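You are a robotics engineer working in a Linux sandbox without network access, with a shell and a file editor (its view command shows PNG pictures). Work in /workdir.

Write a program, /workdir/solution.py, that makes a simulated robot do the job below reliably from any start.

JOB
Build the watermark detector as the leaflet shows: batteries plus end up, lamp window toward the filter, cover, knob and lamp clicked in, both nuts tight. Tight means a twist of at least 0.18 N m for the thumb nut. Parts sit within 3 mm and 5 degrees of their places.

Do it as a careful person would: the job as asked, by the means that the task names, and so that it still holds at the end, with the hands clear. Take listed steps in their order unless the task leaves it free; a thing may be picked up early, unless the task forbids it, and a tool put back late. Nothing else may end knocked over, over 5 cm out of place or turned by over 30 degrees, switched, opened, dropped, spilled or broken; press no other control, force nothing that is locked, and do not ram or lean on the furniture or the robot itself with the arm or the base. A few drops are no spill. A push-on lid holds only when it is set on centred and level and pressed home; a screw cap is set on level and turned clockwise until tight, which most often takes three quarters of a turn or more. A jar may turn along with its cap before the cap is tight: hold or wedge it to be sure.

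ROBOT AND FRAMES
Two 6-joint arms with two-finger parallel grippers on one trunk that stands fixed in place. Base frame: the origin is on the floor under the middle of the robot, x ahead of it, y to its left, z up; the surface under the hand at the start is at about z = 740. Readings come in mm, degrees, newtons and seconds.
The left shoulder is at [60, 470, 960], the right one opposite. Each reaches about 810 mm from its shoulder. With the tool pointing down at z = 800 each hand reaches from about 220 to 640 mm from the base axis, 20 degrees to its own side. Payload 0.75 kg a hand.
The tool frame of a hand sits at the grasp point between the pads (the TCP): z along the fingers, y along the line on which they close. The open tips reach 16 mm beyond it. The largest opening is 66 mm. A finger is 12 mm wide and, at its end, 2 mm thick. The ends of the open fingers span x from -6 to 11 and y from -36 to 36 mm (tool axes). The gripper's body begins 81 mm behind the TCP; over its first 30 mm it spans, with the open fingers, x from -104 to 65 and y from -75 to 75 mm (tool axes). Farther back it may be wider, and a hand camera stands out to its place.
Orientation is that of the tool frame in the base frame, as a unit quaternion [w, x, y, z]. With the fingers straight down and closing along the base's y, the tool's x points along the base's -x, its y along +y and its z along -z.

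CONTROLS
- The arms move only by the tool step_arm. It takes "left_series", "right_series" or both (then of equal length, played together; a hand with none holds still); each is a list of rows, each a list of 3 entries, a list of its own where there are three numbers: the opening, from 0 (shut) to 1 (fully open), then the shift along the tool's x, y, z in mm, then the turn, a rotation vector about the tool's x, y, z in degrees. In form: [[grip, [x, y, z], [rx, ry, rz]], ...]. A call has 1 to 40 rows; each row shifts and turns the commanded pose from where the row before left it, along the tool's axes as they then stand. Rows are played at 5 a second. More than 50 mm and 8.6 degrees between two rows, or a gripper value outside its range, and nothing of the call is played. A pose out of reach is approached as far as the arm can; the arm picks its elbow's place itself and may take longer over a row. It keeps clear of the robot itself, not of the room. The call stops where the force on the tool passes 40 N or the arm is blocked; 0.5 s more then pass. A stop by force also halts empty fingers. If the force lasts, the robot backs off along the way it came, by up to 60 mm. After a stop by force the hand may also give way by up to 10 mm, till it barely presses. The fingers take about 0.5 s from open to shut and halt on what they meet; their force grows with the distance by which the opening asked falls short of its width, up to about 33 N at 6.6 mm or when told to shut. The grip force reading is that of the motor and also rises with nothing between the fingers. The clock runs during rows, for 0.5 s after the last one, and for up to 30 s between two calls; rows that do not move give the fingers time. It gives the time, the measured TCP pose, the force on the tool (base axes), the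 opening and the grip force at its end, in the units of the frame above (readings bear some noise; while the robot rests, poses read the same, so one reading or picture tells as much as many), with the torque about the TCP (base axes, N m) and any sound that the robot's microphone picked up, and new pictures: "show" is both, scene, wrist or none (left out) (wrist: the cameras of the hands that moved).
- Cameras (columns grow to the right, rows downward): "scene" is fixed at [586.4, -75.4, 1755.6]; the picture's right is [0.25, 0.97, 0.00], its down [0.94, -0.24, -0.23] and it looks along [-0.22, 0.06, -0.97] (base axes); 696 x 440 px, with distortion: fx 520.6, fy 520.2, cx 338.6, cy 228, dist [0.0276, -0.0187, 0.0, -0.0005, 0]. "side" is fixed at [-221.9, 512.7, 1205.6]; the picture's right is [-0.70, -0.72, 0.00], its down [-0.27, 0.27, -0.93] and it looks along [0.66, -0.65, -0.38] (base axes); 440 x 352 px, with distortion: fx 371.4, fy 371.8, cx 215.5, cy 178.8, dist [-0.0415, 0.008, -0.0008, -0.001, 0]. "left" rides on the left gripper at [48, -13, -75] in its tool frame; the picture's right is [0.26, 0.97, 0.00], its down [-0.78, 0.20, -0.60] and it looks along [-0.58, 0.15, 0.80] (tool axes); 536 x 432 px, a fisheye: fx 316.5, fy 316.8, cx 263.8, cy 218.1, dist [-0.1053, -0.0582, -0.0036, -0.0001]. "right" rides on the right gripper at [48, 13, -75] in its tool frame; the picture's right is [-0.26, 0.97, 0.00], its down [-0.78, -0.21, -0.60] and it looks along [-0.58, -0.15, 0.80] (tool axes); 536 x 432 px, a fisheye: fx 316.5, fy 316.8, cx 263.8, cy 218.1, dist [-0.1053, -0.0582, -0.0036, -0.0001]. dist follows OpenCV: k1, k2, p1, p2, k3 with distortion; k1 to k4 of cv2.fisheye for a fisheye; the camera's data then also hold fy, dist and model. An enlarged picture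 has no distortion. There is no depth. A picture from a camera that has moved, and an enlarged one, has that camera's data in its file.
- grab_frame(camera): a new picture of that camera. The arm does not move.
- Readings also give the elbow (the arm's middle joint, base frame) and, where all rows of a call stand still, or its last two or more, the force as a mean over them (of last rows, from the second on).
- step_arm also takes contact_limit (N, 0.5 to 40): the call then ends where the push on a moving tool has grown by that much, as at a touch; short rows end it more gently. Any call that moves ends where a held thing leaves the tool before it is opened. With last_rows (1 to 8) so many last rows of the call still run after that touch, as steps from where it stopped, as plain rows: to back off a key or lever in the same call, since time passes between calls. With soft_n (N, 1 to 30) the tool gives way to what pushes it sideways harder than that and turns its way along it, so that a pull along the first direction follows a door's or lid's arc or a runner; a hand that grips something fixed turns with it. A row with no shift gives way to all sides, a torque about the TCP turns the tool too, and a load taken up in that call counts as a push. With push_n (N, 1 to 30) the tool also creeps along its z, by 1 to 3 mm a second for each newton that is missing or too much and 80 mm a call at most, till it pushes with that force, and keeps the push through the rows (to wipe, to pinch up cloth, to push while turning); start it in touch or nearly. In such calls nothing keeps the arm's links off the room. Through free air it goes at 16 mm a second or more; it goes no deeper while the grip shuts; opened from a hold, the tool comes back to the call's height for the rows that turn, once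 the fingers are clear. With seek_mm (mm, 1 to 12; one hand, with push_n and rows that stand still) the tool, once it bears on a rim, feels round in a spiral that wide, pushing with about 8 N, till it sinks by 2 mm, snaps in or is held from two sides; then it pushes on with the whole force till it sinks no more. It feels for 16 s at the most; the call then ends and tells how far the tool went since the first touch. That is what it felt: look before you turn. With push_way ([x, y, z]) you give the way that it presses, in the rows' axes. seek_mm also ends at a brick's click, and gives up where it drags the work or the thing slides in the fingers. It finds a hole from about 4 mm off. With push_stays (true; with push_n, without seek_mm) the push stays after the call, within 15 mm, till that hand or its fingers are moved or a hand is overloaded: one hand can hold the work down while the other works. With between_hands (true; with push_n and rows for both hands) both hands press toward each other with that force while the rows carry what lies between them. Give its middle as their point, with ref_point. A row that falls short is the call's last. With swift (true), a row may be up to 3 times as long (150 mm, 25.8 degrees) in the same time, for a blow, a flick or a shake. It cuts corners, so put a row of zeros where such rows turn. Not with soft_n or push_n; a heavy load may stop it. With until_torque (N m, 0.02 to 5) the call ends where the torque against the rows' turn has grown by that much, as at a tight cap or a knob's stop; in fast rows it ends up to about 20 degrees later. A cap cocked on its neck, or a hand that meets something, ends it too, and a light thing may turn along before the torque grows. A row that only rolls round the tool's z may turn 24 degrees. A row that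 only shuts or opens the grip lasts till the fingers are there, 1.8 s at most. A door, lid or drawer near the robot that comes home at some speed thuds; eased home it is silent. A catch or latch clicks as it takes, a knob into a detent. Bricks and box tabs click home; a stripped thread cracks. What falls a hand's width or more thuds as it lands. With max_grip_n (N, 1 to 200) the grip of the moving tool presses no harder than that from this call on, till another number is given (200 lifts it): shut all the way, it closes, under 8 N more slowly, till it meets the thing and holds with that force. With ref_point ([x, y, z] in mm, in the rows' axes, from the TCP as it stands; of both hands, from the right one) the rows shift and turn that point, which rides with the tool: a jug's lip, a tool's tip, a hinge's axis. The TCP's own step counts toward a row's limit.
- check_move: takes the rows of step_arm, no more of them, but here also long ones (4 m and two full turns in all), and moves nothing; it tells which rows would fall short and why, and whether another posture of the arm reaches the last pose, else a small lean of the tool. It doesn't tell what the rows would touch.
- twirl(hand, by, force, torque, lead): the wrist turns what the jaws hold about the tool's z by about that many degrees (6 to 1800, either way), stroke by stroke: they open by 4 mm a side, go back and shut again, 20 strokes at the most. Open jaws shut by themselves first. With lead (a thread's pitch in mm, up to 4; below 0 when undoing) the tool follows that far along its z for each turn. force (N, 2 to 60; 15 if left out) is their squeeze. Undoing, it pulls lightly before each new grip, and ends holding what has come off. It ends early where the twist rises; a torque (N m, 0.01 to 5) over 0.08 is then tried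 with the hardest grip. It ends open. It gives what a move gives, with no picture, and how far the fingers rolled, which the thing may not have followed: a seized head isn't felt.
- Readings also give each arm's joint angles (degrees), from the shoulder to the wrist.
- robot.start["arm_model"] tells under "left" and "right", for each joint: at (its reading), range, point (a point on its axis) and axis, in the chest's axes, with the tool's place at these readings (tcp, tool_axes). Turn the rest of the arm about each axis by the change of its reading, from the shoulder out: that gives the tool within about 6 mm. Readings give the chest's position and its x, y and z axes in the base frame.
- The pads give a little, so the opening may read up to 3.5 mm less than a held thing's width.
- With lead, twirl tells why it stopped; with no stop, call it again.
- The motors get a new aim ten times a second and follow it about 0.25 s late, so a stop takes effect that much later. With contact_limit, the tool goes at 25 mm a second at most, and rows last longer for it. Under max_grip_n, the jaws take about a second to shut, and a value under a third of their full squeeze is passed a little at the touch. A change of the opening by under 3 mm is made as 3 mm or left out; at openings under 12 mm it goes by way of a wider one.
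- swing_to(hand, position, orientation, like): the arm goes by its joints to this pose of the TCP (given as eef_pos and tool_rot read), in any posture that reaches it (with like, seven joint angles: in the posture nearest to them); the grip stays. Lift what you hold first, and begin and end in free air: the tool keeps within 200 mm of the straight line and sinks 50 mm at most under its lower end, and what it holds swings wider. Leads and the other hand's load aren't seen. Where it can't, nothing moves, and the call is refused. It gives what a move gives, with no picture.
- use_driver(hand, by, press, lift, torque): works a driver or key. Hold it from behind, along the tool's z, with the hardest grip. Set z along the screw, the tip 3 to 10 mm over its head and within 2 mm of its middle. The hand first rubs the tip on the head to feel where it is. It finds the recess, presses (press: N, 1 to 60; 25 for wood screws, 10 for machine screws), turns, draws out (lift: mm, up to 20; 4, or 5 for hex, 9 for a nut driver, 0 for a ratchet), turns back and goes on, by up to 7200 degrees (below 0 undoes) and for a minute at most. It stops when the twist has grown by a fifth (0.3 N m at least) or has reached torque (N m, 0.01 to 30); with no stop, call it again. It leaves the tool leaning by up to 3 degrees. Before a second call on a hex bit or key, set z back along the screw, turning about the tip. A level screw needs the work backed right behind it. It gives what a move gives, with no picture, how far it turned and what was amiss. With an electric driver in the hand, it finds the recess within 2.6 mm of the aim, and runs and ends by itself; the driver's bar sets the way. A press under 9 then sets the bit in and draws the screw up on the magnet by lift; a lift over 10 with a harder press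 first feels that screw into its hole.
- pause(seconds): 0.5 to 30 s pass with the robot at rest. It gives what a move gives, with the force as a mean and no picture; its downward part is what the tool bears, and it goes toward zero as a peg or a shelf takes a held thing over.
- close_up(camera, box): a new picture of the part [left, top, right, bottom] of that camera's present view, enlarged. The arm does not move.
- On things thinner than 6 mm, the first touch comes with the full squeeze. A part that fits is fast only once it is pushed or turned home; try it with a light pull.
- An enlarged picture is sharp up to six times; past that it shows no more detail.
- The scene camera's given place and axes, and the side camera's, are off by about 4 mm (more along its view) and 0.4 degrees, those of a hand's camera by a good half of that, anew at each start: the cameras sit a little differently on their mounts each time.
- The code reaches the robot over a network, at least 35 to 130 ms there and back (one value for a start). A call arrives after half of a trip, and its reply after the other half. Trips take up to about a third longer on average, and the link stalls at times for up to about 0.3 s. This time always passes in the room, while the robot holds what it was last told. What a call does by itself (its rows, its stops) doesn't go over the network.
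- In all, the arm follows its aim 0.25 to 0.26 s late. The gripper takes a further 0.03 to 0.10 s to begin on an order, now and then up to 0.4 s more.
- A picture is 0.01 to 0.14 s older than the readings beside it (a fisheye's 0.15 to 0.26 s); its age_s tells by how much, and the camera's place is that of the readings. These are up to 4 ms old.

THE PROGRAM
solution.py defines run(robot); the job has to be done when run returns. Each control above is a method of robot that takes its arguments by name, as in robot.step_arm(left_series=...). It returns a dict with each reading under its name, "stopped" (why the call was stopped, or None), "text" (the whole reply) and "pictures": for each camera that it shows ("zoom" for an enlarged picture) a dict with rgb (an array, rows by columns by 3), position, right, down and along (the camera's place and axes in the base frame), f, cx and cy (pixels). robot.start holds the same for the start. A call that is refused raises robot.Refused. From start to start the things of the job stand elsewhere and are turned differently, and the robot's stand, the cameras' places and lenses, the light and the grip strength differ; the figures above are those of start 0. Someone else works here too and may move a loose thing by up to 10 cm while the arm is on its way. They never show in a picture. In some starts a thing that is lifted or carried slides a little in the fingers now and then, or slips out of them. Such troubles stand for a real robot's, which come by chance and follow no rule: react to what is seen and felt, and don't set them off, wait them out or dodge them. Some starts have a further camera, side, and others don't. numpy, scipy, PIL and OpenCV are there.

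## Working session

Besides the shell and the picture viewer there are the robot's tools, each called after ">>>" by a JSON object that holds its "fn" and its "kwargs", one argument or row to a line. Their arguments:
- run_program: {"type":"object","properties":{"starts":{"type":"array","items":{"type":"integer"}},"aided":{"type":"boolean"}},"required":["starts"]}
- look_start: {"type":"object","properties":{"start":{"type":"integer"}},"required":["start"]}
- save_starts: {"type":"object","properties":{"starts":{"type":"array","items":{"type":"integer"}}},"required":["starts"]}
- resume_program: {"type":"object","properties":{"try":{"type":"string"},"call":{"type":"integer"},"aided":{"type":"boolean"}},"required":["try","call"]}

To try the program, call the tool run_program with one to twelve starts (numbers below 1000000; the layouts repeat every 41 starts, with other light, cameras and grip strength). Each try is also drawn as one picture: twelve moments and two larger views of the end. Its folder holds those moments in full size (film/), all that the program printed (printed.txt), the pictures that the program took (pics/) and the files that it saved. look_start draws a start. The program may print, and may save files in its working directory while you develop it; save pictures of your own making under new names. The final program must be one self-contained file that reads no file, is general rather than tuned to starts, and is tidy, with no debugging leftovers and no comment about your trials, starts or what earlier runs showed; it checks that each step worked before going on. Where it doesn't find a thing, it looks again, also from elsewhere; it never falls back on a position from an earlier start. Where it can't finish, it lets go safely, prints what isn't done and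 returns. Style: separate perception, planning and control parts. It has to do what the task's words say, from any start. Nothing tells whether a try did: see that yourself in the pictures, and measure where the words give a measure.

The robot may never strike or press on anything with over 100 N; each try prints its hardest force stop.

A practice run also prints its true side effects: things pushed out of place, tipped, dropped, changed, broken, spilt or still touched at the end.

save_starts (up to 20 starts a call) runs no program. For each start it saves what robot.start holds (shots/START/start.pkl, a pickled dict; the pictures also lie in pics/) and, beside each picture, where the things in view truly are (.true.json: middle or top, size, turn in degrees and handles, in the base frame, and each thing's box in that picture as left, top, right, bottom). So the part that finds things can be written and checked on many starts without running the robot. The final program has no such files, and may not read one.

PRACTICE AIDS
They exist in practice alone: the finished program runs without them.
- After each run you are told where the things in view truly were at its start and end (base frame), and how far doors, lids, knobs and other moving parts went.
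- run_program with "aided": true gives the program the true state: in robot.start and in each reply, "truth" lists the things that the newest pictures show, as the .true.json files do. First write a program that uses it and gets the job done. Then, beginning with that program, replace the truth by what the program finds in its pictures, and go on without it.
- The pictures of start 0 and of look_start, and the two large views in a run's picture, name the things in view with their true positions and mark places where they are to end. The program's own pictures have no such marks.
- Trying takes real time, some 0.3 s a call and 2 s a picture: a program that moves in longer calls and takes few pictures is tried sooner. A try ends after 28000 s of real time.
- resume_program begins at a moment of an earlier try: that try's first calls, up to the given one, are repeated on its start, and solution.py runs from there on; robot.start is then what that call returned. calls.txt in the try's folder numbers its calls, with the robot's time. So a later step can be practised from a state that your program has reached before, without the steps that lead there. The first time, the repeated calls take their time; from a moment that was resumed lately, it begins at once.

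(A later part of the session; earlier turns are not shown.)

```bash
cd /workdir; cat src/a_geometry.py src/b_kinematics.py src/c_models.py
```

```text
"""Builds the watermark detector with two soft arms, guided by edge models of its parts.

Lengths are in mm and angles in degrees. A pose is a 4 x 4 matrix, and a thing's own frame
has its origin in the middle of its foot, with z up.
"""
import functools
import itertools
from dataclasses import dataclass

import cv2
import numpy as np
from scipy.linalg import block_diag
from scipy.spatial import ConvexHull
from scipy.spatial.transform import Rotation

# ======================================================================================
# Geometry
# ======================================================================================


def unit(v):
    v = np.asarray(v, float)
    return v / np.maximum(np.linalg.norm(v, axis=-1, keepdims=True), 1e-9)


def wrap(angle, period=360.0):
    return (angle + period / 2) % period - period / 2


def shift(x=0.0, y=0.0, z=0.0):
    pose = np.eye(4)
    pose[:3, 3] = x, y, z
    return pose


def turn(x=0.0, y=0.0, z=0.0):
    """The pose that turns by a rotation vector."""
    pose = np.eye(4)
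    pose[:3, :3] = cv2.Rodrigues(np.radians([float(x), float(y), float(z)]))[0]
    return pose


def pose_of(six):
    """A pose from a shift and a rotation vector."""
    pose = turn(*six[3:])
    pose[:3, 3] = six[:3]
    return pose


def six_of(pose):
    """The shift and the rotation vector of a pose."""
    return np.r_[pose[:3, 3], np.degrees(cv2.Rodrigues(pose[:3, :3].copy())[0].ravel())]


def inverse(pose):
    back = np.eye(4)
    back[:3, :3] = pose[:3, :3].T
    back[:3, 3] = -pose[:3, :3].T @ pose[:3, 3]
    return back


def apply(pose, points):
    return np.asarray(points, float) @ pose[:3, :3].T + pose[:3, 3]


def yaw_of(pose):
    return np.degrees(np.arctan2(pose[1, 0], pose[0, 0]))


def lean_of(pose):
    """The angle between a pose's z axis and the vertical line."""
    return np.degrees(np.arccos(min(1.0, abs(pose[2, 2]))))


def upright(x, y, yaw, z):
    return pose_of([x, y, z, 0.0, 0.0, yaw])


def ring(radius, count):
    angles = np.arange(count) * 2 * np.pi / count
    return radius * np.c_[np.cos(angles), np.sin(angles)]


# ======================================================================================
# The robot's build
# ======================================================================================

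SIDES = ("left", "right")
SHOULDER = {"left": np.array([60.0, 470.0, 960.0]), "right": np.array([60.0, -470.0, 960.0])}
UPPER_ARM, ELBOW_OFFSET, FOREARM, HAND = 300.0, 59.55, 300.0, 199.9
JOINT_LOW = np.array([-175.0, -104.0, 14.0, -175.0, 12.0, -175.0])
JOINT_HIGH = np.array([175.0, 70.0, 178.0, 175.0, 126.0, 175.0])
FULL_GAP = 66.0
TIP = 16.0
PAD = np.array([3.5, 0.0, 10.0])


def joint_frames(side, q):
    """The frames of the six joints and of the tool."""
    waist = shift(*SHOULDER[side]) @ turn(z=q[0])
    shoulder = waist @ turn(y=q[1])
    elbow = shoulder @ pose_of([ELBOW_OFFSET, 0, UPPER_ARM, 0, q[2], 0])
    forearm = elbow @ pose_of([0, 0, FOREARM, 0, 0, q[3]])
    wrist = forearm @ turn(y=q[4])
    roll = wrist @ turn(z=q[5])
    return waist, shoulder, elbow, forearm, wrist, roll, roll @ shift(z=HAND)


def tool_pose(side, q):
    return joint_frames(side, q)[-1]


def jacobian(side, q):
    """The tool's shift (mm) and turn (degrees) in base axes for a degree of each joint."""
    frames = joint_frames(side, q)
    axes = np.array([frame[:3, k] for frame, k in zip(frames, (2, 1, 1, 2, 1, 2))])
    levers = frames[-1][:3, 3] - np.array([frame[:3, 3] for frame in frames[:6]])
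    return np.r_[np.radians(np.cross(axes, levers)).T, axes.T]


def joint_angles(side, pose):
    """The joint angles for a tool pose; the elbow is straight where it is too far."""
    wrist = pose[:3, 3] - HAND * pose[:3, 2] - SHOULDER[side]
    upper = np.hypot(UPPER_ARM, ELBOW_OFFSET)
    bend = np.arccos(np.clip((wrist @ wrist - upper**2 - FOREARM**2) / (2 * upper * FOREARM), -1, 1))
    slope = np.arctan2(np.hypot(*wrist[:2]), wrist[2])
    slope -= np.arctan2(FOREARM * np.sin(bend), upper + FOREARM * np.cos(bend))
    offset = np.arctan2(ELBOW_OFFSET, UPPER_ARM)
    arm = np.degrees([np.arctan2(wrist[1], wrist[0]), slope - offset, bend + offset])
    rest = (turn(z=arm[0]) @ turn(y=arm[1] + arm[2])).T @ pose
    return np.r_[arm, np.degrees([np.arctan2(rest[1, 2], rest[0, 2]),
                                  np.arccos(np.clip(rest[2, 2], -1, 1)),
                                  np.arctan2(rest[2, 1], -rest[2, 0])])]


def joint_margin(side, pose):
    """How far the tightest joint is from its limit; below zero the pose is out of reach."""
    q = joint_angles(side, pose)
    return (np.minimum(q - JOINT_LOW, JOINT_HIGH - q) * [1, 2.5, 1, 1, 1, 0.5]).min()


# ======================================================================================
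# Models of the fingers and of the kit
# ======================================================================================

TABLE = 740.0
DECK = 32.0
SHAFT_TOP = 44.0
BRACKET_TOP = 56.0
STUD_TOP = 104.0


def rectangle(x0, x1, y0, y1):
    return [(x0, y0), (x1, y0), (x1, y1), (x0, y1)]


def centred(width, depth, x=0.0, y=0.0):
    return rectangle(x - width / 2, x + width / 2, y - depth / 2, y + depth / 2)


class Solid:
    """A convex body."""

    def __init__(self, corners):
        self.corners = np.array(corners, float)
        self.planes = np.unique(ConvexHull(self.corners).equations.round(5), axis=0)

    def holds(self, points, growth):
        return (points @ self.planes[:, :3].T + self.planes[:, 3] < growth).all(axis=-1)

    def hides(self, points, eye, growth):
        """Whether the body, grown a little, cuts the line from each point to the eye."""
        near = points @ self.planes[:, :3].T + self.planes[:, 3] - growth
        far = self.planes[:, :3] @ eye + self.planes[:, 3] - growth
        crossing = near / np.where(abs(near - far) < 1e-9, 1e-9, near - far)
        enters = np.where(near > 0, np.where(far > 0, 2.0, crossing), 0.0).max(axis=1)
        leaves = np.where((near <= 0) & (far > 0), crossing, 1.0).min(axis=1)
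        return enters < leaves


class Shape:
    """The edges, the bulk and the colours of a rigid thing."""

    def __init__(self, spacing=3.0):
        self.spacing = spacing
        self.points, self.tangents = [], []
        self.rods, self.solids, self.patches = [], [], []

    def line(self, start, end):
        start, end = np.array(start, float), np.array(end, float)
        count = max(2, round(np.linalg.norm(end - start) / self.spacing))
        self.points.append(np.linspace(start, end, count + 2)[1:-1])
        self.tangents.append(np.tile(unit(end - start), (count, 1)))
        return self

    def outline(self, corners, z):
        for k, corner in enumerate(corners):
            self.line((*corners[k - 1], z), (*corner, z))
        return self

    def circle(self, radius, z, x=0.0, y=0.0):
        spokes = ring(1.0, max(10, round(2.4 * radius)))
        self.points.append(np.c_[spokes * radius + [x, y], np.full(len(spokes), z)])
        self.tangents.append(np.c_[-spokes[:, 1], spokes[:, 0], np.zeros(len(spokes))])
        return self

    def bulk(self, corners, low, high):
        self.solids.append(Solid([(*corner, z) for corner in corners for z in (low, high)]))
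        return self

    def cage(self, corners, low, high):
        for corner in corners:
            self.line((*corner, low), (*corner, high))
        return self.outline(corners, low).outline(corners, high)

    def box(self, width, depth, height):
        return self.cage(centred(width, depth), 0, height).bulk(centred(width, depth), 0, height)

    def rod(self, radius, low, high, x=0.0, y=0.0):
        self.rods.append((np.array([x, y]), radius, np.arange(low + 2, high - 1.5, 2.5)))
        return self.bulk(ring(radius, 16) + [x, y], low, high)

    def paint(self, colour, normal, xs, ys, zs):
        self.patches.append((colour, np.array(normal, float), np.array(list(itertools.product(xs, ys, zs)), float)))
        return self

    def paint_box(self, colour, size):
        for axis, sign in itertools.product(range(3), (-1, 1)):
            spans = [np.array([-0.38, 0.38]) * length for length in size]
            spans[axis] = np.array([sign * size[axis] / 2])
            self.paint(colour, sign * np.eye(3)[axis], spans[0], spans[1], spans[2] + size[2] / 2)
        return self

    def paint_round(self, colour, radius, zs):
        for x, y in ring(1.0, 12):
            self.paint(colour, (x, y, 0), [radius * x], [radius * y], zs)
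        return self

    def edges(self, eye):
        """Points on the edges, and on the outlines of rods as an eye sees them, with tangents."""
        points, tangents = list(self.points), list(self.tangents)
        for middle, radius, heights in self.rods:
            toward = eye[:2] - middle
            spread = np.arccos(radius / max(radius, np.hypot(*toward)))
            for angle in np.arctan2(toward[1], toward[0]) + np.array([-spread, spread]):
                foot = middle + radius * np.array([np.cos(angle), np.sin(angle)])
                points.append(np.c_[np.tile(foot, (len(heights), 1)), heights])
                tangents.append(np.tile([0.0, 0.0, 1.0], (len(heights), 1)))
        return np.concatenate(points), np.concatenate(tangents)

    def corners(self):
        return np.concatenate([solid.corners for solid in self.solids])


# Cross-sections of a finger: z, lowest and highest x, inner and outer y beyond half the gap.
FINGER_SECTIONS = np.array([[TIP, -0.8, 9.2, 0.0, 1.7], [-40.0, -20.6, 20.2, 5.4, 25.6],
                            [-50.0, -24.0, 33.0, 6.3, 30.0], [-81.0, -30.0, 36.0, 6.3, 42.0]])


def fingers_shape(gap):
    shape = Shape(spacing=2.0)
    for sign in (1, -1):
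        sections = [[(x, sign * (gap / 2 + y), z) for x, y in rectangle(*spans)] for z, *spans in FINGER_SECTIONS]
        shape.solids += [Solid(lower + upper) for lower, upper in zip(sections, sections[1:])]
        tip, root = np.array(sections[:2])
        shape.line(tip[0], tip[1]).line(tip[1], tip[0])
        for corner in range(3):
            shape.line(tip[corner], 0.25 * tip[corner] + 0.75 * root[corner])
    return shape


def case_shape():
    shape = Shape(spacing=4.0).cage(centred(184, 119.8), 2, DECK).bulk(centred(184, 119.8), 2, DECK)
    shape.paint("blue", (0, 0, 1), (-86, -40, 82), (-48, 0, 48), [DECK])
    shape.circle(13.75, DECK, -66, 6).circle(13.75, DECK, -66, 36).rod(2.9, DECK, SHAFT_TOP, -66, -38)
    shape.outline(centred(45.6, 9.7, 22, 20), DECK).outline(centred(41.4, 21.7, 22, 42), DECK)
    for sign in (1, -1):
        half = [(16.4, 23), (16.4, 26.2), (31.7, 26.2), (31.7, -26.2), (16.4, -26.2), (16.4, -23), (28.2, -23), (28.2, 23)]
        corners = np.array(half) * [sign, 1] + [22, -14]
        shape.cage(corners, DECK, BRACKET_TOP)
        for wall in ([0, 1, 2, 7], [2, 3, 6, 7], [3, 4, 5, 6]):
            shape.bulk(corners[wall], DECK - 1, BRACKET_TOP)
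        shape.rod(2.9, DECK, STUD_TOP, 22 + 42 * sign, -14)
    return shape


def battery_shape():
    shape = Shape().rod(13, 0, 48).circle(13, 0).circle(13, 34.7).circle(13, 48).circle(3.2, 50)
    shape.paint_round("green", 13, (8, 30)).paint_round("yellow", 13, [42])
    return shape.paint("grey", (0, 0, 1), (-6, 6), (-6, 6), [48]).paint("grey", (0, 0, -1), (-6, 6), (-6, 6), [0])


def knob_shape():
    shape = Shape().rod(11, 0, 15.2).circle(10.9, 0.3).circle(10.9, 15.2).circle(3.5, 0)
    shape.paint("dark", (0, 0, 1), (-5, 5), (-5, 5), [16]).paint("dark", (0, 0, -1), (-5, 5), (-5, 5), [0])
    return shape.paint_round("dark", 11, [8])


def nut_shape():
    shape = Shape().rod(13.5, 3, 14).circle(13.5, 3).circle(13.6, 14).circle(3.1, 14)
    shape.circle(3.1, 0).circle(7, 0).bulk(ring(7, 12), 0, 3)
    shape.paint("brass", (0, 0, 1), (-6, 6), (-6, 6), [14]).paint("brass", (0, 0, -1), (-7, 7), (-7, 7), [3])
    return shape.paint_round("brass", 13.5, [8])


def cover_shape():
    return Shape().box(34, 64, 40).outline(centred(29, 59), 0).paint_box("blue", (34, 64, 40))


def carrier_shape():
    shape = Shape().box(54, 44, 10).paint_box("red", (54, 44, 10))
    return shape.outline(centred(27, 32), 10)


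def lamp_shape():
    shape = Shape().box(40, 20, 52).paint_box("pale", (40, 20, 52))
    shape.paint("yellow", (0, -1, 0), (-8, -3, 3, 8), [-10], (39, 42, 45))
    return shape.paint("pale", (0, 1, 0), (-8, -3, 3, 8), [10], (39, 42, 45))


def bridge_shape():
    shape = Shape().outline(centred(106, 44), 9).bulk(centred(106, 44), 0, 9)
    shape.paint("grey", (0, 0, 1), (-44, -24, 24, 44), (-14, 14), [9])
    return shape.circle(16.1, 9).circle(3.9, 9, 42).circle(3.9, 9, -42)


def leaflet_shape():
    shape = Shape(spacing=10.0)
    board = [(-210, 0, 1), (210, 0, 1), (210, 135, 265), (-210, 135, 265)]
    for k, corner in enumerate(board):
        shape.line(board[k - 1], corner)
    shape.solids.append(Solid(board + [(-210, 193, 0), (210, 193, 0)]))
    return shape


@dataclass(eq=False)
class Kind:
    """A sort of thing. It looks the same in `turns` turns about its z axis, and upside down if `plain`.

    Fingers take it across its middle or at one of its `handles` (x, y, yaw, width), with their
    tips `grip_height` above its foot.
    """
    name: str
    size: tuple
    shape: Shape
    turns: int = 2
    grip_height: float = 2.5
    handles: tuple = ()
    plain: bool = False

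    @property
    def is_round(self):
        return self.turns > 2

    @property
    def radius(self):
        return self.size[0] / 2 if self.is_round else np.hypot(*self.size[:2]) / 2

    @property
    def middle(self):
        return np.array([0.0, 0.0, self.size[2] / 2])

    def rests(self):
        """The ways in which it can lie on the origin: upright, upside down, and on its sides."""
        width, depth, height = self.size
        ways = [(height, turn()), (height, turn(x=180)), (depth, turn(x=90)), (width, turn(y=90)),
                (depth, turn(x=-90)), (width, turn(y=-90))]
        return [shift(z=tall / 2) @ way @ shift(*-self.middle) for tall, way in ways]

    def distinct_rests(self):
        """Those of its rests that can be told apart."""
        rests = self.rests()[:{1: 6, 2: 4}.get(self.turns, 3)]
        return rests[:1] + rests[2:] if self.plain else rests

    def way_of(self, pose):
        """The number of the rest that a pose is nearest to."""
        return int(np.argmax([rest[2, :3] @ pose[2, :3] for rest in self.rests()]))

    def flips(self, pose):
        """A pose, and those after half a turn about each axis through the middle."""
        return [pose @ shift(*self.middle) @ way @ shift(*-self.middle)
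                for way in (turn(), turn(z=180), turn(x=180), turn(y=180))]

    def twins(self, pose):
        return [pose @ turn(z=360 * k / self.turns) for k in range(self.turns)]


def plain_box(name, colour, size, grip_height):
    return Kind(name, size, Shape().box(*size).paint_box(colour, size), grip_height=grip_height, plain=True)


CASE = Kind("detector case", (184, 120, DECK), case_shape(), turns=1, grip_height=35,
            handles=((-2, -14, 0, 53), (46, -14, 0, 53), (-14.5, -14, 90, 17), (58.5, -14, 90, 17)))
BATTERY = Kind("battery", (26, 26, 50), battery_shape(), turns=24, grip_height=27)
KNOB = Kind("dimmer knob", (22, 22, 16), knob_shape(), turns=24, grip_height=4)
COVER = Kind("battery cover", (34, 64, 40), cover_shape(), grip_height=16)
ANVIL = plain_box("anvil plate", "dark", (54, 44, 12), grip_height=3)
CARRIER = Kind("stamp carrier", (54, 44, 10), carrier_shape())
BLOCK = plain_box("acrylic block", "clear", (54, 44, 28), grip_height=9)
FILTER = plain_box("orange filter", "orange", (44, 8, 62), grip_height=44)
LAMP = Kind("plug-in lamp", (40, 20, 52), lamp_shape(), turns=1, grip_height=30)
BRIDGE = Kind("pressure bridge", (106, 44, 9), bridge_shape(), plain=True,
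              handles=((34.5, 0, 90, 37), (-34.5, 0, 90, 37)))
NUT = Kind("thumb nut", (27, 27, 14), nut_shape(), turns=24, grip_height=4.5)
STAND = Kind("filter stand", (60, 32, 16), Shape().box(60, 32, 16))
LEAFLET = Kind("leaflet", (420, 193, 265), leaflet_shape(), turns=1)
TABLE_TOP = Kind("table", (2000, 2000, TABLE), Shape().bulk(centred(2000, 2000), 0, TABLE))
STAND_FLOOR = 4.0
LEAFLET_SLOPE = 265 / 135
THREAD_PITCH, THREAD_START = 1.0, 97.3


@dataclass(eq=False)
class Socket:
    """A part's place on the case: its foot meets the mouth at `mouth` and is home at `seat`."""
    kind: Kind
    x: float
    y: float
    mouth: float
    seat: float
    clicks: bool = False

    def at(self, height):
        return shift(self.x, self.y, height)


# The steps of the leaflet, in its order.
SOCKETS = [
    Socket(BATTERY, -66, 36, DECK, 18), Socket(BATTERY, -66, 6, DECK, 18),
    Socket(KNOB, -66, -38, SHAFT_TOP, DECK, clicks=True), Socket(COVER, -66, 21, 66, DECK, clicks=True),
    Socket(ANVIL, 22, -14, BRACKET_TOP, DECK), Socket(CARRIER, 22, -14, BRACKET_TOP, 44),
    Socket(BLOCK, 22, -14, BRACKET_TOP, 54), Socket(FILTER, 22, 20, DECK, 18),
    Socket(LAMP, 22, 42, DECK, 18, clicks=True), Socket(BRIDGE, 22, -14, STUD_TOP, 82),
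    Socket(NUT, -20, -14, STUD_TOP, 91), Socket(NUT, 64, -14, STUD_TOP, 91),
]
```

```bash
cd /workdir; cat src/d_tracking.py
```

```text
# ======================================================================================
# Perception: pictures, and one Kalman filter over the arms, the cameras and the things
# ======================================================================================

CAMERA_MOUNT = {"left": [48, -13, -75, -31.17, -23.95, 72.44], "right": [48, 13, -75, -25.67, -33.39, 100.8]}
HAND_PLAY = np.array([1.0, 1.0, 1.0, 0.25, 0.25, 0.25])
WOOD_HUE, WOOD_LIGHT = np.array([0.15, 0.23], np.float32), 4.9
DIRECTIONS = 8


def on_table(spread, twist):
    """The doubt about a thing that stands flat on something."""
    return [spread, spread, 0.05, 0.05, 0.05, twist]


def in_space(spread, twist):
    """The doubt about a thing that may shift and turn in all ways."""
    return [spread] * 3 + [twist] * 3


def tones_of(rgb):
    """Log red over green, log green over blue, and log green."""
    logs = np.log(np.asarray(rgb, np.float32) + 6)
    return np.stack([logs[..., 0] - logs[..., 1], logs[..., 1] - logs[..., 2], logs[..., 1]], axis=-1)


def colours_of(rgb, wood):
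    """For each colour name, which pixels may be of it; `wood` is the tone of the table."""
    tones = tones_of(rgb) - wood
    red, yellow, light = tones[..., 0] + WOOD_HUE[0], tones[..., 1] + WOOD_HUE[1], tones[..., 2]
    grey = (abs(red) < 0.08) & (abs(yellow) < 0.12)
    return {
        "wood": (red > 0.075) & (red < 0.33) & (yellow > np.maximum(0.12, 0.9 * red)) & (yellow < 0.42) & (light > -1.3),
        "blue": (yellow < 0.06) & (red + yellow < np.where(light < -0.4, 0.07, -0.09)),
        "red": (red > 0.33) & (yellow < 0.55 * red),
        "orange": (red > 0.19) & (yellow > 0.9 * red) & (red + yellow > 0.5),
        "yellow": (yellow > 0.5) & (red < 0.5 * yellow),
        "brass": (yellow > np.where(light > 0.35, 0.1, 0.4)) & (red < 0.55 * yellow),
        "green": (red < -0.05) & (yellow > 0.15),
        "grey": grey,
        "dark": grey & (light < 0.1) | (light < -0.6) & (abs(red - 0.1) < 0.2) & (yellow < 0.35),
        "pale": (abs(red - 0.05) < 0.12) & (abs(yellow - 0.12) < 0.18) & (light > -0.7),
        "clear": (abs(red) < 0.11) & (abs(yellow - 0.11) < 0.13) & (abs(light) < 0.45),
    }


class View:
    """One picture, with its lens and the frame of the camera that took it."""

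    def __init__(self, picture, camera):
        self.camera = camera
        self.image = cv2.GaussianBlur(picture["rgb"].astype(np.float32), (0, 0), 0.8)
        self.focal = np.array([picture["f"], picture.get("fy", picture["f"])])
        self.centre = np.array([picture["cx"], picture["cy"]])
        self.dist = np.array(picture.get("dist", np.zeros(4)))
        self.fisheye = picture.get("model") == "fisheye"
        self.valid = np.zeros(self.image.shape[:2], bool)
        self.valid[4:-4, 4:-4] = True
        if self.fisheye:
            rows, columns = np.indices(self.valid.shape)
            self.valid &= np.hypot(columns - self.centre[0], rows - self.centre[1]) < 0.8 * self.focal[0]
        self.grain = max(0.5, float(np.median(np.linalg.norm(self.slopes()[0], axis=2)[self.valid])))
        self._edge_maps = {}

    def slopes(self):
        return [cv2.Sobel(self.image, -1, 1 - k, k) / 8 for k in (0, 1)]

    def pixels(self, points):
        """Where points of the camera's frame show."""
        flat = points[:, :2] / np.maximum(points[:, 2:], 1.0)
        square = (flat**2).sum(axis=1, keepdims=True) + 1e-12
        if self.fisheye:
            angle = np.arctan(np.sqrt(square))
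            bent = angle * np.polyval([*self.dist[::-1], 1.0], np.minimum(angle, 1.05) ** 2)
            flat = flat * bent / np.sqrt(square)
        else:
            flat = flat * np.polyval([self.dist[1], self.dist[0], 1.0], np.minimum(square, 1.5))
        return flat * self.focal + self.centre

    def project(self, points):
        return self.pixels(apply(inverse(self.camera.pose()), np.atleast_2d(points)))

    def cells(self, pixels):
        """Row and column indices, kept inside the picture."""
        whole = np.rint(pixels.clip(-1, 9999)).astype(np.int16)
        return whole[..., 1].clip(0, self.valid.shape[0] - 1), whole[..., 0].clip(0, self.valid.shape[1] - 1)

    def colours_at(self, points):
        return self.image[self.cells(self.project(points))]

    def edge_maps(self, blur):
        """For each direction, how near each pixel is to an edge across that direction."""
        if not self._edge_maps:
            across, down = self.slopes()
            angles = np.linspace(0, np.pi, DIRECTIONS, endpoint=False, dtype=np.float32)
            steep = [np.linalg.norm(across * np.cos(angle) + down * np.sin(angle), axis=2) for angle in angles]
            self._edge_maps[0] = []
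            for k, layer in enumerate(steep):
                sharp = layer - np.maximum(1.5 * steep[k - DIRECTIONS // 2], cv2.blur(layer, (9, 9))) - self.grain
                sharp = (255 * np.clip(sharp / (2 + self.grain), 0, 1) * self.valid).astype(np.uint8)
                self._edge_maps[0].append(cv2.dilate(sharp, np.ones((3, 3))))
        if blur not in self._edge_maps:
            self._edge_maps[blur] = np.array([cv2.GaussianBlur(layer, (0, 0), blur) for layer in self._edge_maps[0]])
        return self._edge_maps[blur]

    def edge_scores(self, pixels, normals, rates, steps, blur):
        """For each of many steps, which move pixels at given rates, how well they then lie on edges."""
        layers = np.rint(np.arctan2(normals[:, 1], normals[:, 0]) / np.pi * DIRECTIONS).astype(int) % DIRECTIONS
        scores = []
        for some in np.array_split(steps, 1 + len(steps) // 700):
            moved = pixels + (some @ rates.reshape(-1, steps.shape[1]).T).reshape(len(some), -1, 2)
            nearness = self.edge_maps(blur)[(layers, *self.cells(moved))]
            scores.append(np.minimum(nearness * (max(1.0, blur / 1.8) / 255), 1.0).mean(axis=1))
        return np.concatenate(scores)

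    def nearest_edges(self, pixels, normals, spread):
        """The distance along each normal to the likeliest edge, and how clear that edge is."""
        reach = np.ceil(2.5 * spread) + 2
        steps = np.arange(-reach, reach + 0.1, 0.5)
        places = pixels[:, None] + steps[:, None] * normals[:, None]
        sideways = (normals[:, ::-1] * [1, -1])[:, None]
        profile = sum(cv2.remap(self.image, (places + k * sideways).astype(np.float32), None, cv2.INTER_CUBIC,
                                borderMode=cv2.BORDER_REPLICATE) for k in (-1.5, 0.0, 1.5)) / 3
        steep = np.linalg.norm(profile[:, 2:] - profile[:, :-2], axis=2)
        before, here, after = steep[:, :-2], steep[:, 1:-1], steep[:, 2:]
        peak = (here > before) & (here >= after)
        offsets = steps[2:-2] + peak * 0.25 * (before - after) / np.minimum(before - 2 * here + after, -1e-6)
        clear = peak * np.clip((here - 1.5 * self.grain) / (2.5 + self.grain), 0, 1)
        best = np.arange(len(pixels)), (clear * here**0.3 * np.exp(-0.22 * (offsets / spread) ** 2)).argmax(axis=1)
        return offsets[best], clear[best]


class Frame:
    """A pose within a parent frame. The filter shifts and turns it along the parent's axes."""
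    freedoms = 6

    def __init__(self, parent, local):
        self.parent, self.local, self.slot = parent, local, None

    def base(self):
        return self.parent.pose() if self.parent else np.eye(4)

    def pose(self):
        return self.base() @ self.local

    def pivot(self, local):
        """The point of the parent frame about which it turns; a held thing does so between the pads."""
        return PAD if isinstance(self, Thing) and isinstance(self.parent, Hand) else local[:3, 3]

    def moved(self, local, step):
        return shift(*self.pivot(local)) @ pose_of(step) @ shift(*-self.pivot(local)) @ local

    def twists(self):
        """How the world's origin would shift, and the world turn, with each freedom."""
        base = self.base()
        spins, pivot = np.radians(base[:3, :3]), apply(base, self.pivot(self.local))
        return np.block([[base[:3, :3], np.cross(pivot, spins.T).T], [np.zeros((3, 3)), spins]])

    def chain(self):
        return [self] + (self.parent.chain() if self.parent else [])


class Joints(Frame):
    """An arm whose joints lie off their readings by an offset and by a sag under gravity."""
    freedoms = 12

    def __init__(self, side):
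        super().__init__(None, np.zeros(self.freedoms))
        self.side, self.readings, self.loads = side, np.zeros(6), np.zeros(6)

    def read(self, readings):
        self.readings, self.loads = readings, -jacobian(self.side, readings)[2] / 10

    def angles(self):
        return self.readings + self.local[:6] + self.local[6:] * self.loads

    def readings_for(self, pose):
        angles = joint_angles(self.side, pose)
        return angles - self.local[:6] + self.local[6:] * jacobian(self.side, angles)[2] / 10

    def pose(self):
        return tool_pose(self.side, self.angles())

    def moved(self, local, step):
        return local + step

    def twists(self):
        rates = jacobian(self.side, self.angles())
        spins = np.radians(rates[3:])
        twists = np.r_[rates[:3] + np.cross(self.pose()[:3, 3], spins.T).T, spins]
        return np.c_[twists, twists * self.loads]


class Thing(Frame):
    """A thing on the table (no parent), in a hand or on another thing."""

    def __init__(self, kind, parent, local):
        super().__init__(parent, local)
        self.kind, self.shape = kind, kind.shape
        self.front_known = kind is not LAMP

    def middle(self):
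        return apply(self.pose(), self.kind.middle)

    def top(self):
        return apply(self.pose(), self.shape.corners())[:, 2].max()


class Hand(Frame):
    """The true tool frame, which has some play about where the joints put it."""

    def __init__(self, side):
        super().__init__(Joints(side), np.eye(4))
        self.side, self.joints = side, self.parent
        self.camera = Frame(self, pose_of(CAMERA_MOUNT[side]))
        self.shape, self.seen_at = fingers_shape(FULL_GAP), np.zeros(6)

    def readings_for(self, pose):
        return self.joints.readings_for(pose @ inverse(self.local))


class Tracker:
    """Keeps all frames with their joint uncertainty, and corrects them by the edges in pictures."""

    def __init__(self):
        self.covariance, self.frames, self.things = np.zeros((0, 0)), [], []
        self.random = np.random.default_rng(0)
        self.hands = {side: Hand(side) for side in SIDES}
        for hand in self.hands.values():
            self.add(hand.joints, [1.0, 1.0, 1.0, 2.0, 2.0, 2.0, 0.0, 0.6, 0.8, 0.8, 0.8, 0.0])
            self.add(hand, HAND_PLAY)
            self.add(hand.camera, [2.0, 2.0, 2.5, 0.2, 0.2, 0.2])

    def add(self, frame, doubt):
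        frame.slot = len(self.covariance) + np.arange(frame.freedoms)
        self.covariance = np.pad(self.covariance, (0, frame.freedoms))
        self.frames.append(frame)
        if isinstance(frame, Thing):
            self.things.append(frame)
        self.loosen(frame, doubt)
        return frame

    def remove(self, thing):
        self.things.remove(thing)
        self.frames.remove(thing)
        self.covariance = np.delete(np.delete(self.covariance, thing.slot, 0), thing.slot, 1)
        for frame in self.frames:
            frame.slot = frame.slot - thing.freedoms * (frame.slot[0] > thing.slot[0])

    def loosen(self, frame, doubt):
        self.covariance[frame.slot, frame.slot] += np.square(doubt)

    def attach(self, thing, parent, doubt, pose=None):
        """Makes a thing ride on another frame from now on."""
        pose = thing.pose() if pose is None else pose
        thing.parent = parent
        thing.local = inverse(thing.base()) @ pose
        self.covariance[thing.slot, :] = self.covariance[:, thing.slot] = 0.0
        self.loosen(thing, doubt)

    def renew_play(self, hand):
        """Forgets a hand's play as far as the arm has moved since its last picture."""
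        kept = 0.97 * np.exp(-np.linalg.norm(hand.joints.readings - hand.seen_at) / 25)
        hand.local, hand.seen_at = pose_of(kept * six_of(hand.local)), hand.joints.readings
        self.covariance[hand.slot, :] *= kept
        self.covariance[:, hand.slot] *= kept
        self.loosen(hand, HAND_PLAY * np.sqrt(1 - kept**2))

    def snapshot(self):
        return self.covariance.copy(), {frame: frame.local for frame in self.frames}

    def restore(self, snapshot):
        """Goes back to a snapshot, and forgets the things that were added since."""
        self.covariance, self.frames = snapshot[0].copy(), list(snapshot[1])
        self.things[:] = [frame for frame in self.frames if isinstance(frame, Thing)]
        for frame, local in snapshot[1].items():
            frame.local = local

    def in_sight(self, view, body, points):
        """Which of a body's own points show in a view."""
        pose, eye = body.pose(), view.camera.pose()[:3, 3]
        world = apply(pose, points)
        shown = view.valid[view.cells(view.project(world))]
        bearings = unit(world - eye)
        for screen in dict.fromkeys(self.things + [body, view.camera.parent or body]):
            place = screen.pose()
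            outline = unit(apply(place, screen.shape.corners()) - eye)
            axis = unit(outline.mean(axis=0))
            behind = shown & (bearings @ axis > (outline @ axis).min() - 0.002)
            if behind.any():
                back = inverse(place)
                for solid in screen.shape.solids:
                    shown[behind] &= ~solid.hides(apply(back, world[behind]), apply(back, eye),
                                                  -0.15 if screen is body else 0.8)
        return shown

    def visible_edges(self, view, body):
        points, tangents = body.shape.edges((inverse(body.pose()) @ view.camera.pose())[:3, 3])
        shown = self.in_sight(view, body, points)
        return points[shown], tangents[shown]

    def wood_near(self, view, point):
        """The tone of the bare table round a point, which tells the colour of the light there."""
        around = np.concatenate([ring(radius, 24) for radius in np.geomspace(25, 300, 16)]) + point[:2]
        around = np.c_[around, np.full(len(around), TABLE)]
        around = around[self.in_sight(view, Thing(TABLE_TOP, None, np.eye(4)), around)][:90]
        return np.median(tones_of(view.colours_at(around)), axis=0) if len(around) else np.r_[WOOD_HUE, WOOD_LIGHT]

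    def colour_score(self, view, thing):
        """The share of a thing's visible patches that have the colour they should."""
        eye = (inverse(thing.pose()) @ view.camera.pose())[:3, 3]
        patches = [(colour, point) for colour, normal, points in thing.shape.patches for point in points
                   if unit(eye - point) @ normal > 0.12]
        if not patches:
            return 0.0
        points = np.array([point for _, point in patches])
        colours = colours_of(view.colours_at(apply(thing.pose(), points)), self.wood_near(view, thing.middle()))
        right = np.array([colours[colour][k] for k, (colour, _) in enumerate(patches)])
        shown = self.in_sight(view, thing, points)
        return right[shown].sum() / max(shown.sum(), 2)

    def linearise(self, view, body, points, tangents):
        """The pixels of edge points, their normals, their rates with a twist, and its with the state."""
        pose, to_camera = body.pose(), inverse(view.camera.pose())
        world = apply(pose, points)
        pixels = view.pixels(apply(to_camera, world))
        nudged = [view.pixels(apply(to_camera, world + step)) for step in 0.1 * np.eye(3)]
        rates = np.stack([10 * (moved - pixels) for moved in nudged], axis=2)
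        normals = unit(np.einsum("nij,nj->ni", rates, tangents @ pose[:3, :3].T))[:, ::-1] * [-1, 1]
        twists = np.zeros((6, len(self.covariance)))
        for frame in set(body.chain()) ^ set(view.camera.chain()):
            twists[:, frame.slot] = frame.twists() * (1 if frame in body.chain() else -1)
        return pixels, normals, np.concatenate([rates, np.cross(world[:, None], rates)], axis=2), twists

    def linearise_all(self, view, edges):
        """The same for the edges of several bodies, each of which has a twist of its own."""
        pixels, normals, rates, twists = zip(*[self.linearise(view, body, *edges[body]) for body in edges])
        rates = block_diag(*[rate.reshape(-1, 6) for rate in rates]).reshape(-1, 2, 6 * len(edges))
        return np.concatenate(pixels), np.concatenate(normals), rates, np.concatenate(twists)

    def search(self, view, pixels, normals, rates, doubt):
        """Tries many twists within a covariance; returns the one that best lays pixels on edges."""
        values, vectors = np.linalg.eigh(doubt)
        root = vectors * np.sqrt(values.clip(0))
        some = slice(None, None, max(1, len(pixels) // 110))
        moves = (rates[some] @ root).reshape(-1, len(root))
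        values, vectors = np.linalg.eigh(moves.T @ moves / len(moves))
        values, root, moves = values[-6:].clip(1e-9), root @ vectors[:, -6:], moves @ vectors[:, -6:]
        count = int(np.clip(40 * np.sqrt(1 + values / 3).prod(), 300, 9000))
        tries = np.r_[np.zeros((1, 6)), 1.3 * self.random.standard_normal((count, 6))]
        for blur in (4.0, 4.0, 2.0, 2.0, 2.0):
            scores = view.edge_scores(pixels[some], normals[some], moves, tries, blur)
            best = tries[np.argsort(0.002 * (tries**2).sum(axis=1) - scores)[:25]]
            steps = self.random.standard_normal((600, 6)) * np.minimum(0.5, 0.35 * blur / np.sqrt(values))
            tries = np.r_[best, np.repeat(best, 24, axis=0) + steps]
        return root @ best[0]

    def edges_in(self, view, bodies):
        """The visible edges of those bodies that show enough of them."""
        edges = {body: self.visible_edges(view, body) for body in bodies}
        return {body: edges[body] for body in bodies if len(edges[body][0]) >= 16}

    def align(self, view, body, doubt=0.0, needed=0.55, search=True, riders=()):
        """Fits a body and its riders to a view. Returns the share of edges that match, or 0 if too few."""
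        edges = self.edges_in(view, [body, *riders])
        if not edges:
            return 0.0
        before = self.snapshot()
        self.loosen(body, doubt)
        for rider in riders:
            self.loosen(rider, on_table(0.1, 0.1))
        pixels, normals, rates, twists = self.linearise_all(view, edges)
        prior, gain = twists @ self.covariance @ twists.T, self.covariance @ twists.T
        involved = {*riders, *body.chain(), *view.camera.chain()}

        def move(pull, frames):
            for frame in frames:
                frame.local = frame.moved(before[1][frame], gain[frame.slot] @ pull)

        pull = np.zeros(len(prior))
        if search and (rates @ prior * rates).sum(axis=(1, 2)).mean() > 2.5**2:
            pull = np.linalg.pinv(prior, rcond=1e-14) @ self.search(view, pixels, normals, rates, prior)
        for k, spread in enumerate((2.5, 1.8, 1.3, 1.0, 0.8, 0.8)):
            move(pull, involved)
            if k in (0, 3):
                shown = self.edges_in(view, edges)
                edges.update(shown)
            pixels, normals, rates, _ = self.linearise_all(view, edges)
            offsets, clear = view.nearest_edges(pixels, normals, spread)
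            rows = np.einsum("ni,nij->nj", normals, rates)
            noise = 0.4**2 + 0.15**2 * (rows.reshape(len(rows), -1, 6)[..., :3] ** 2).sum(axis=(1, 2))
            counts = np.array([len(points) for points, _ in edges.values()])
            weights = np.repeat(np.minimum(0.5, 50 / counts), counts) * clear / noise
            weights /= (1 + (offsets / (1.5 * spread)) ** 2) ** 2
            information = rows.T @ (rows * weights[:, None])
            blend = np.linalg.inv(np.eye(len(prior)) + information @ prior)
            pull = blend @ (rows.T @ (weights * offsets) + information @ prior @ pull)
        share = np.mean((offsets**2 < 6 * noise) & (clear > 0.25))
        if not shown or share < needed or pull @ prior @ pull > 40 * np.sqrt(len(edges)):
            self.restore(before)
            return 0.0
        move(pull, self.frames)
        self.covariance -= gain @ blend @ information @ gain.T
        self.covariance = (self.covariance + self.covariance.T) / 2
        return share
```

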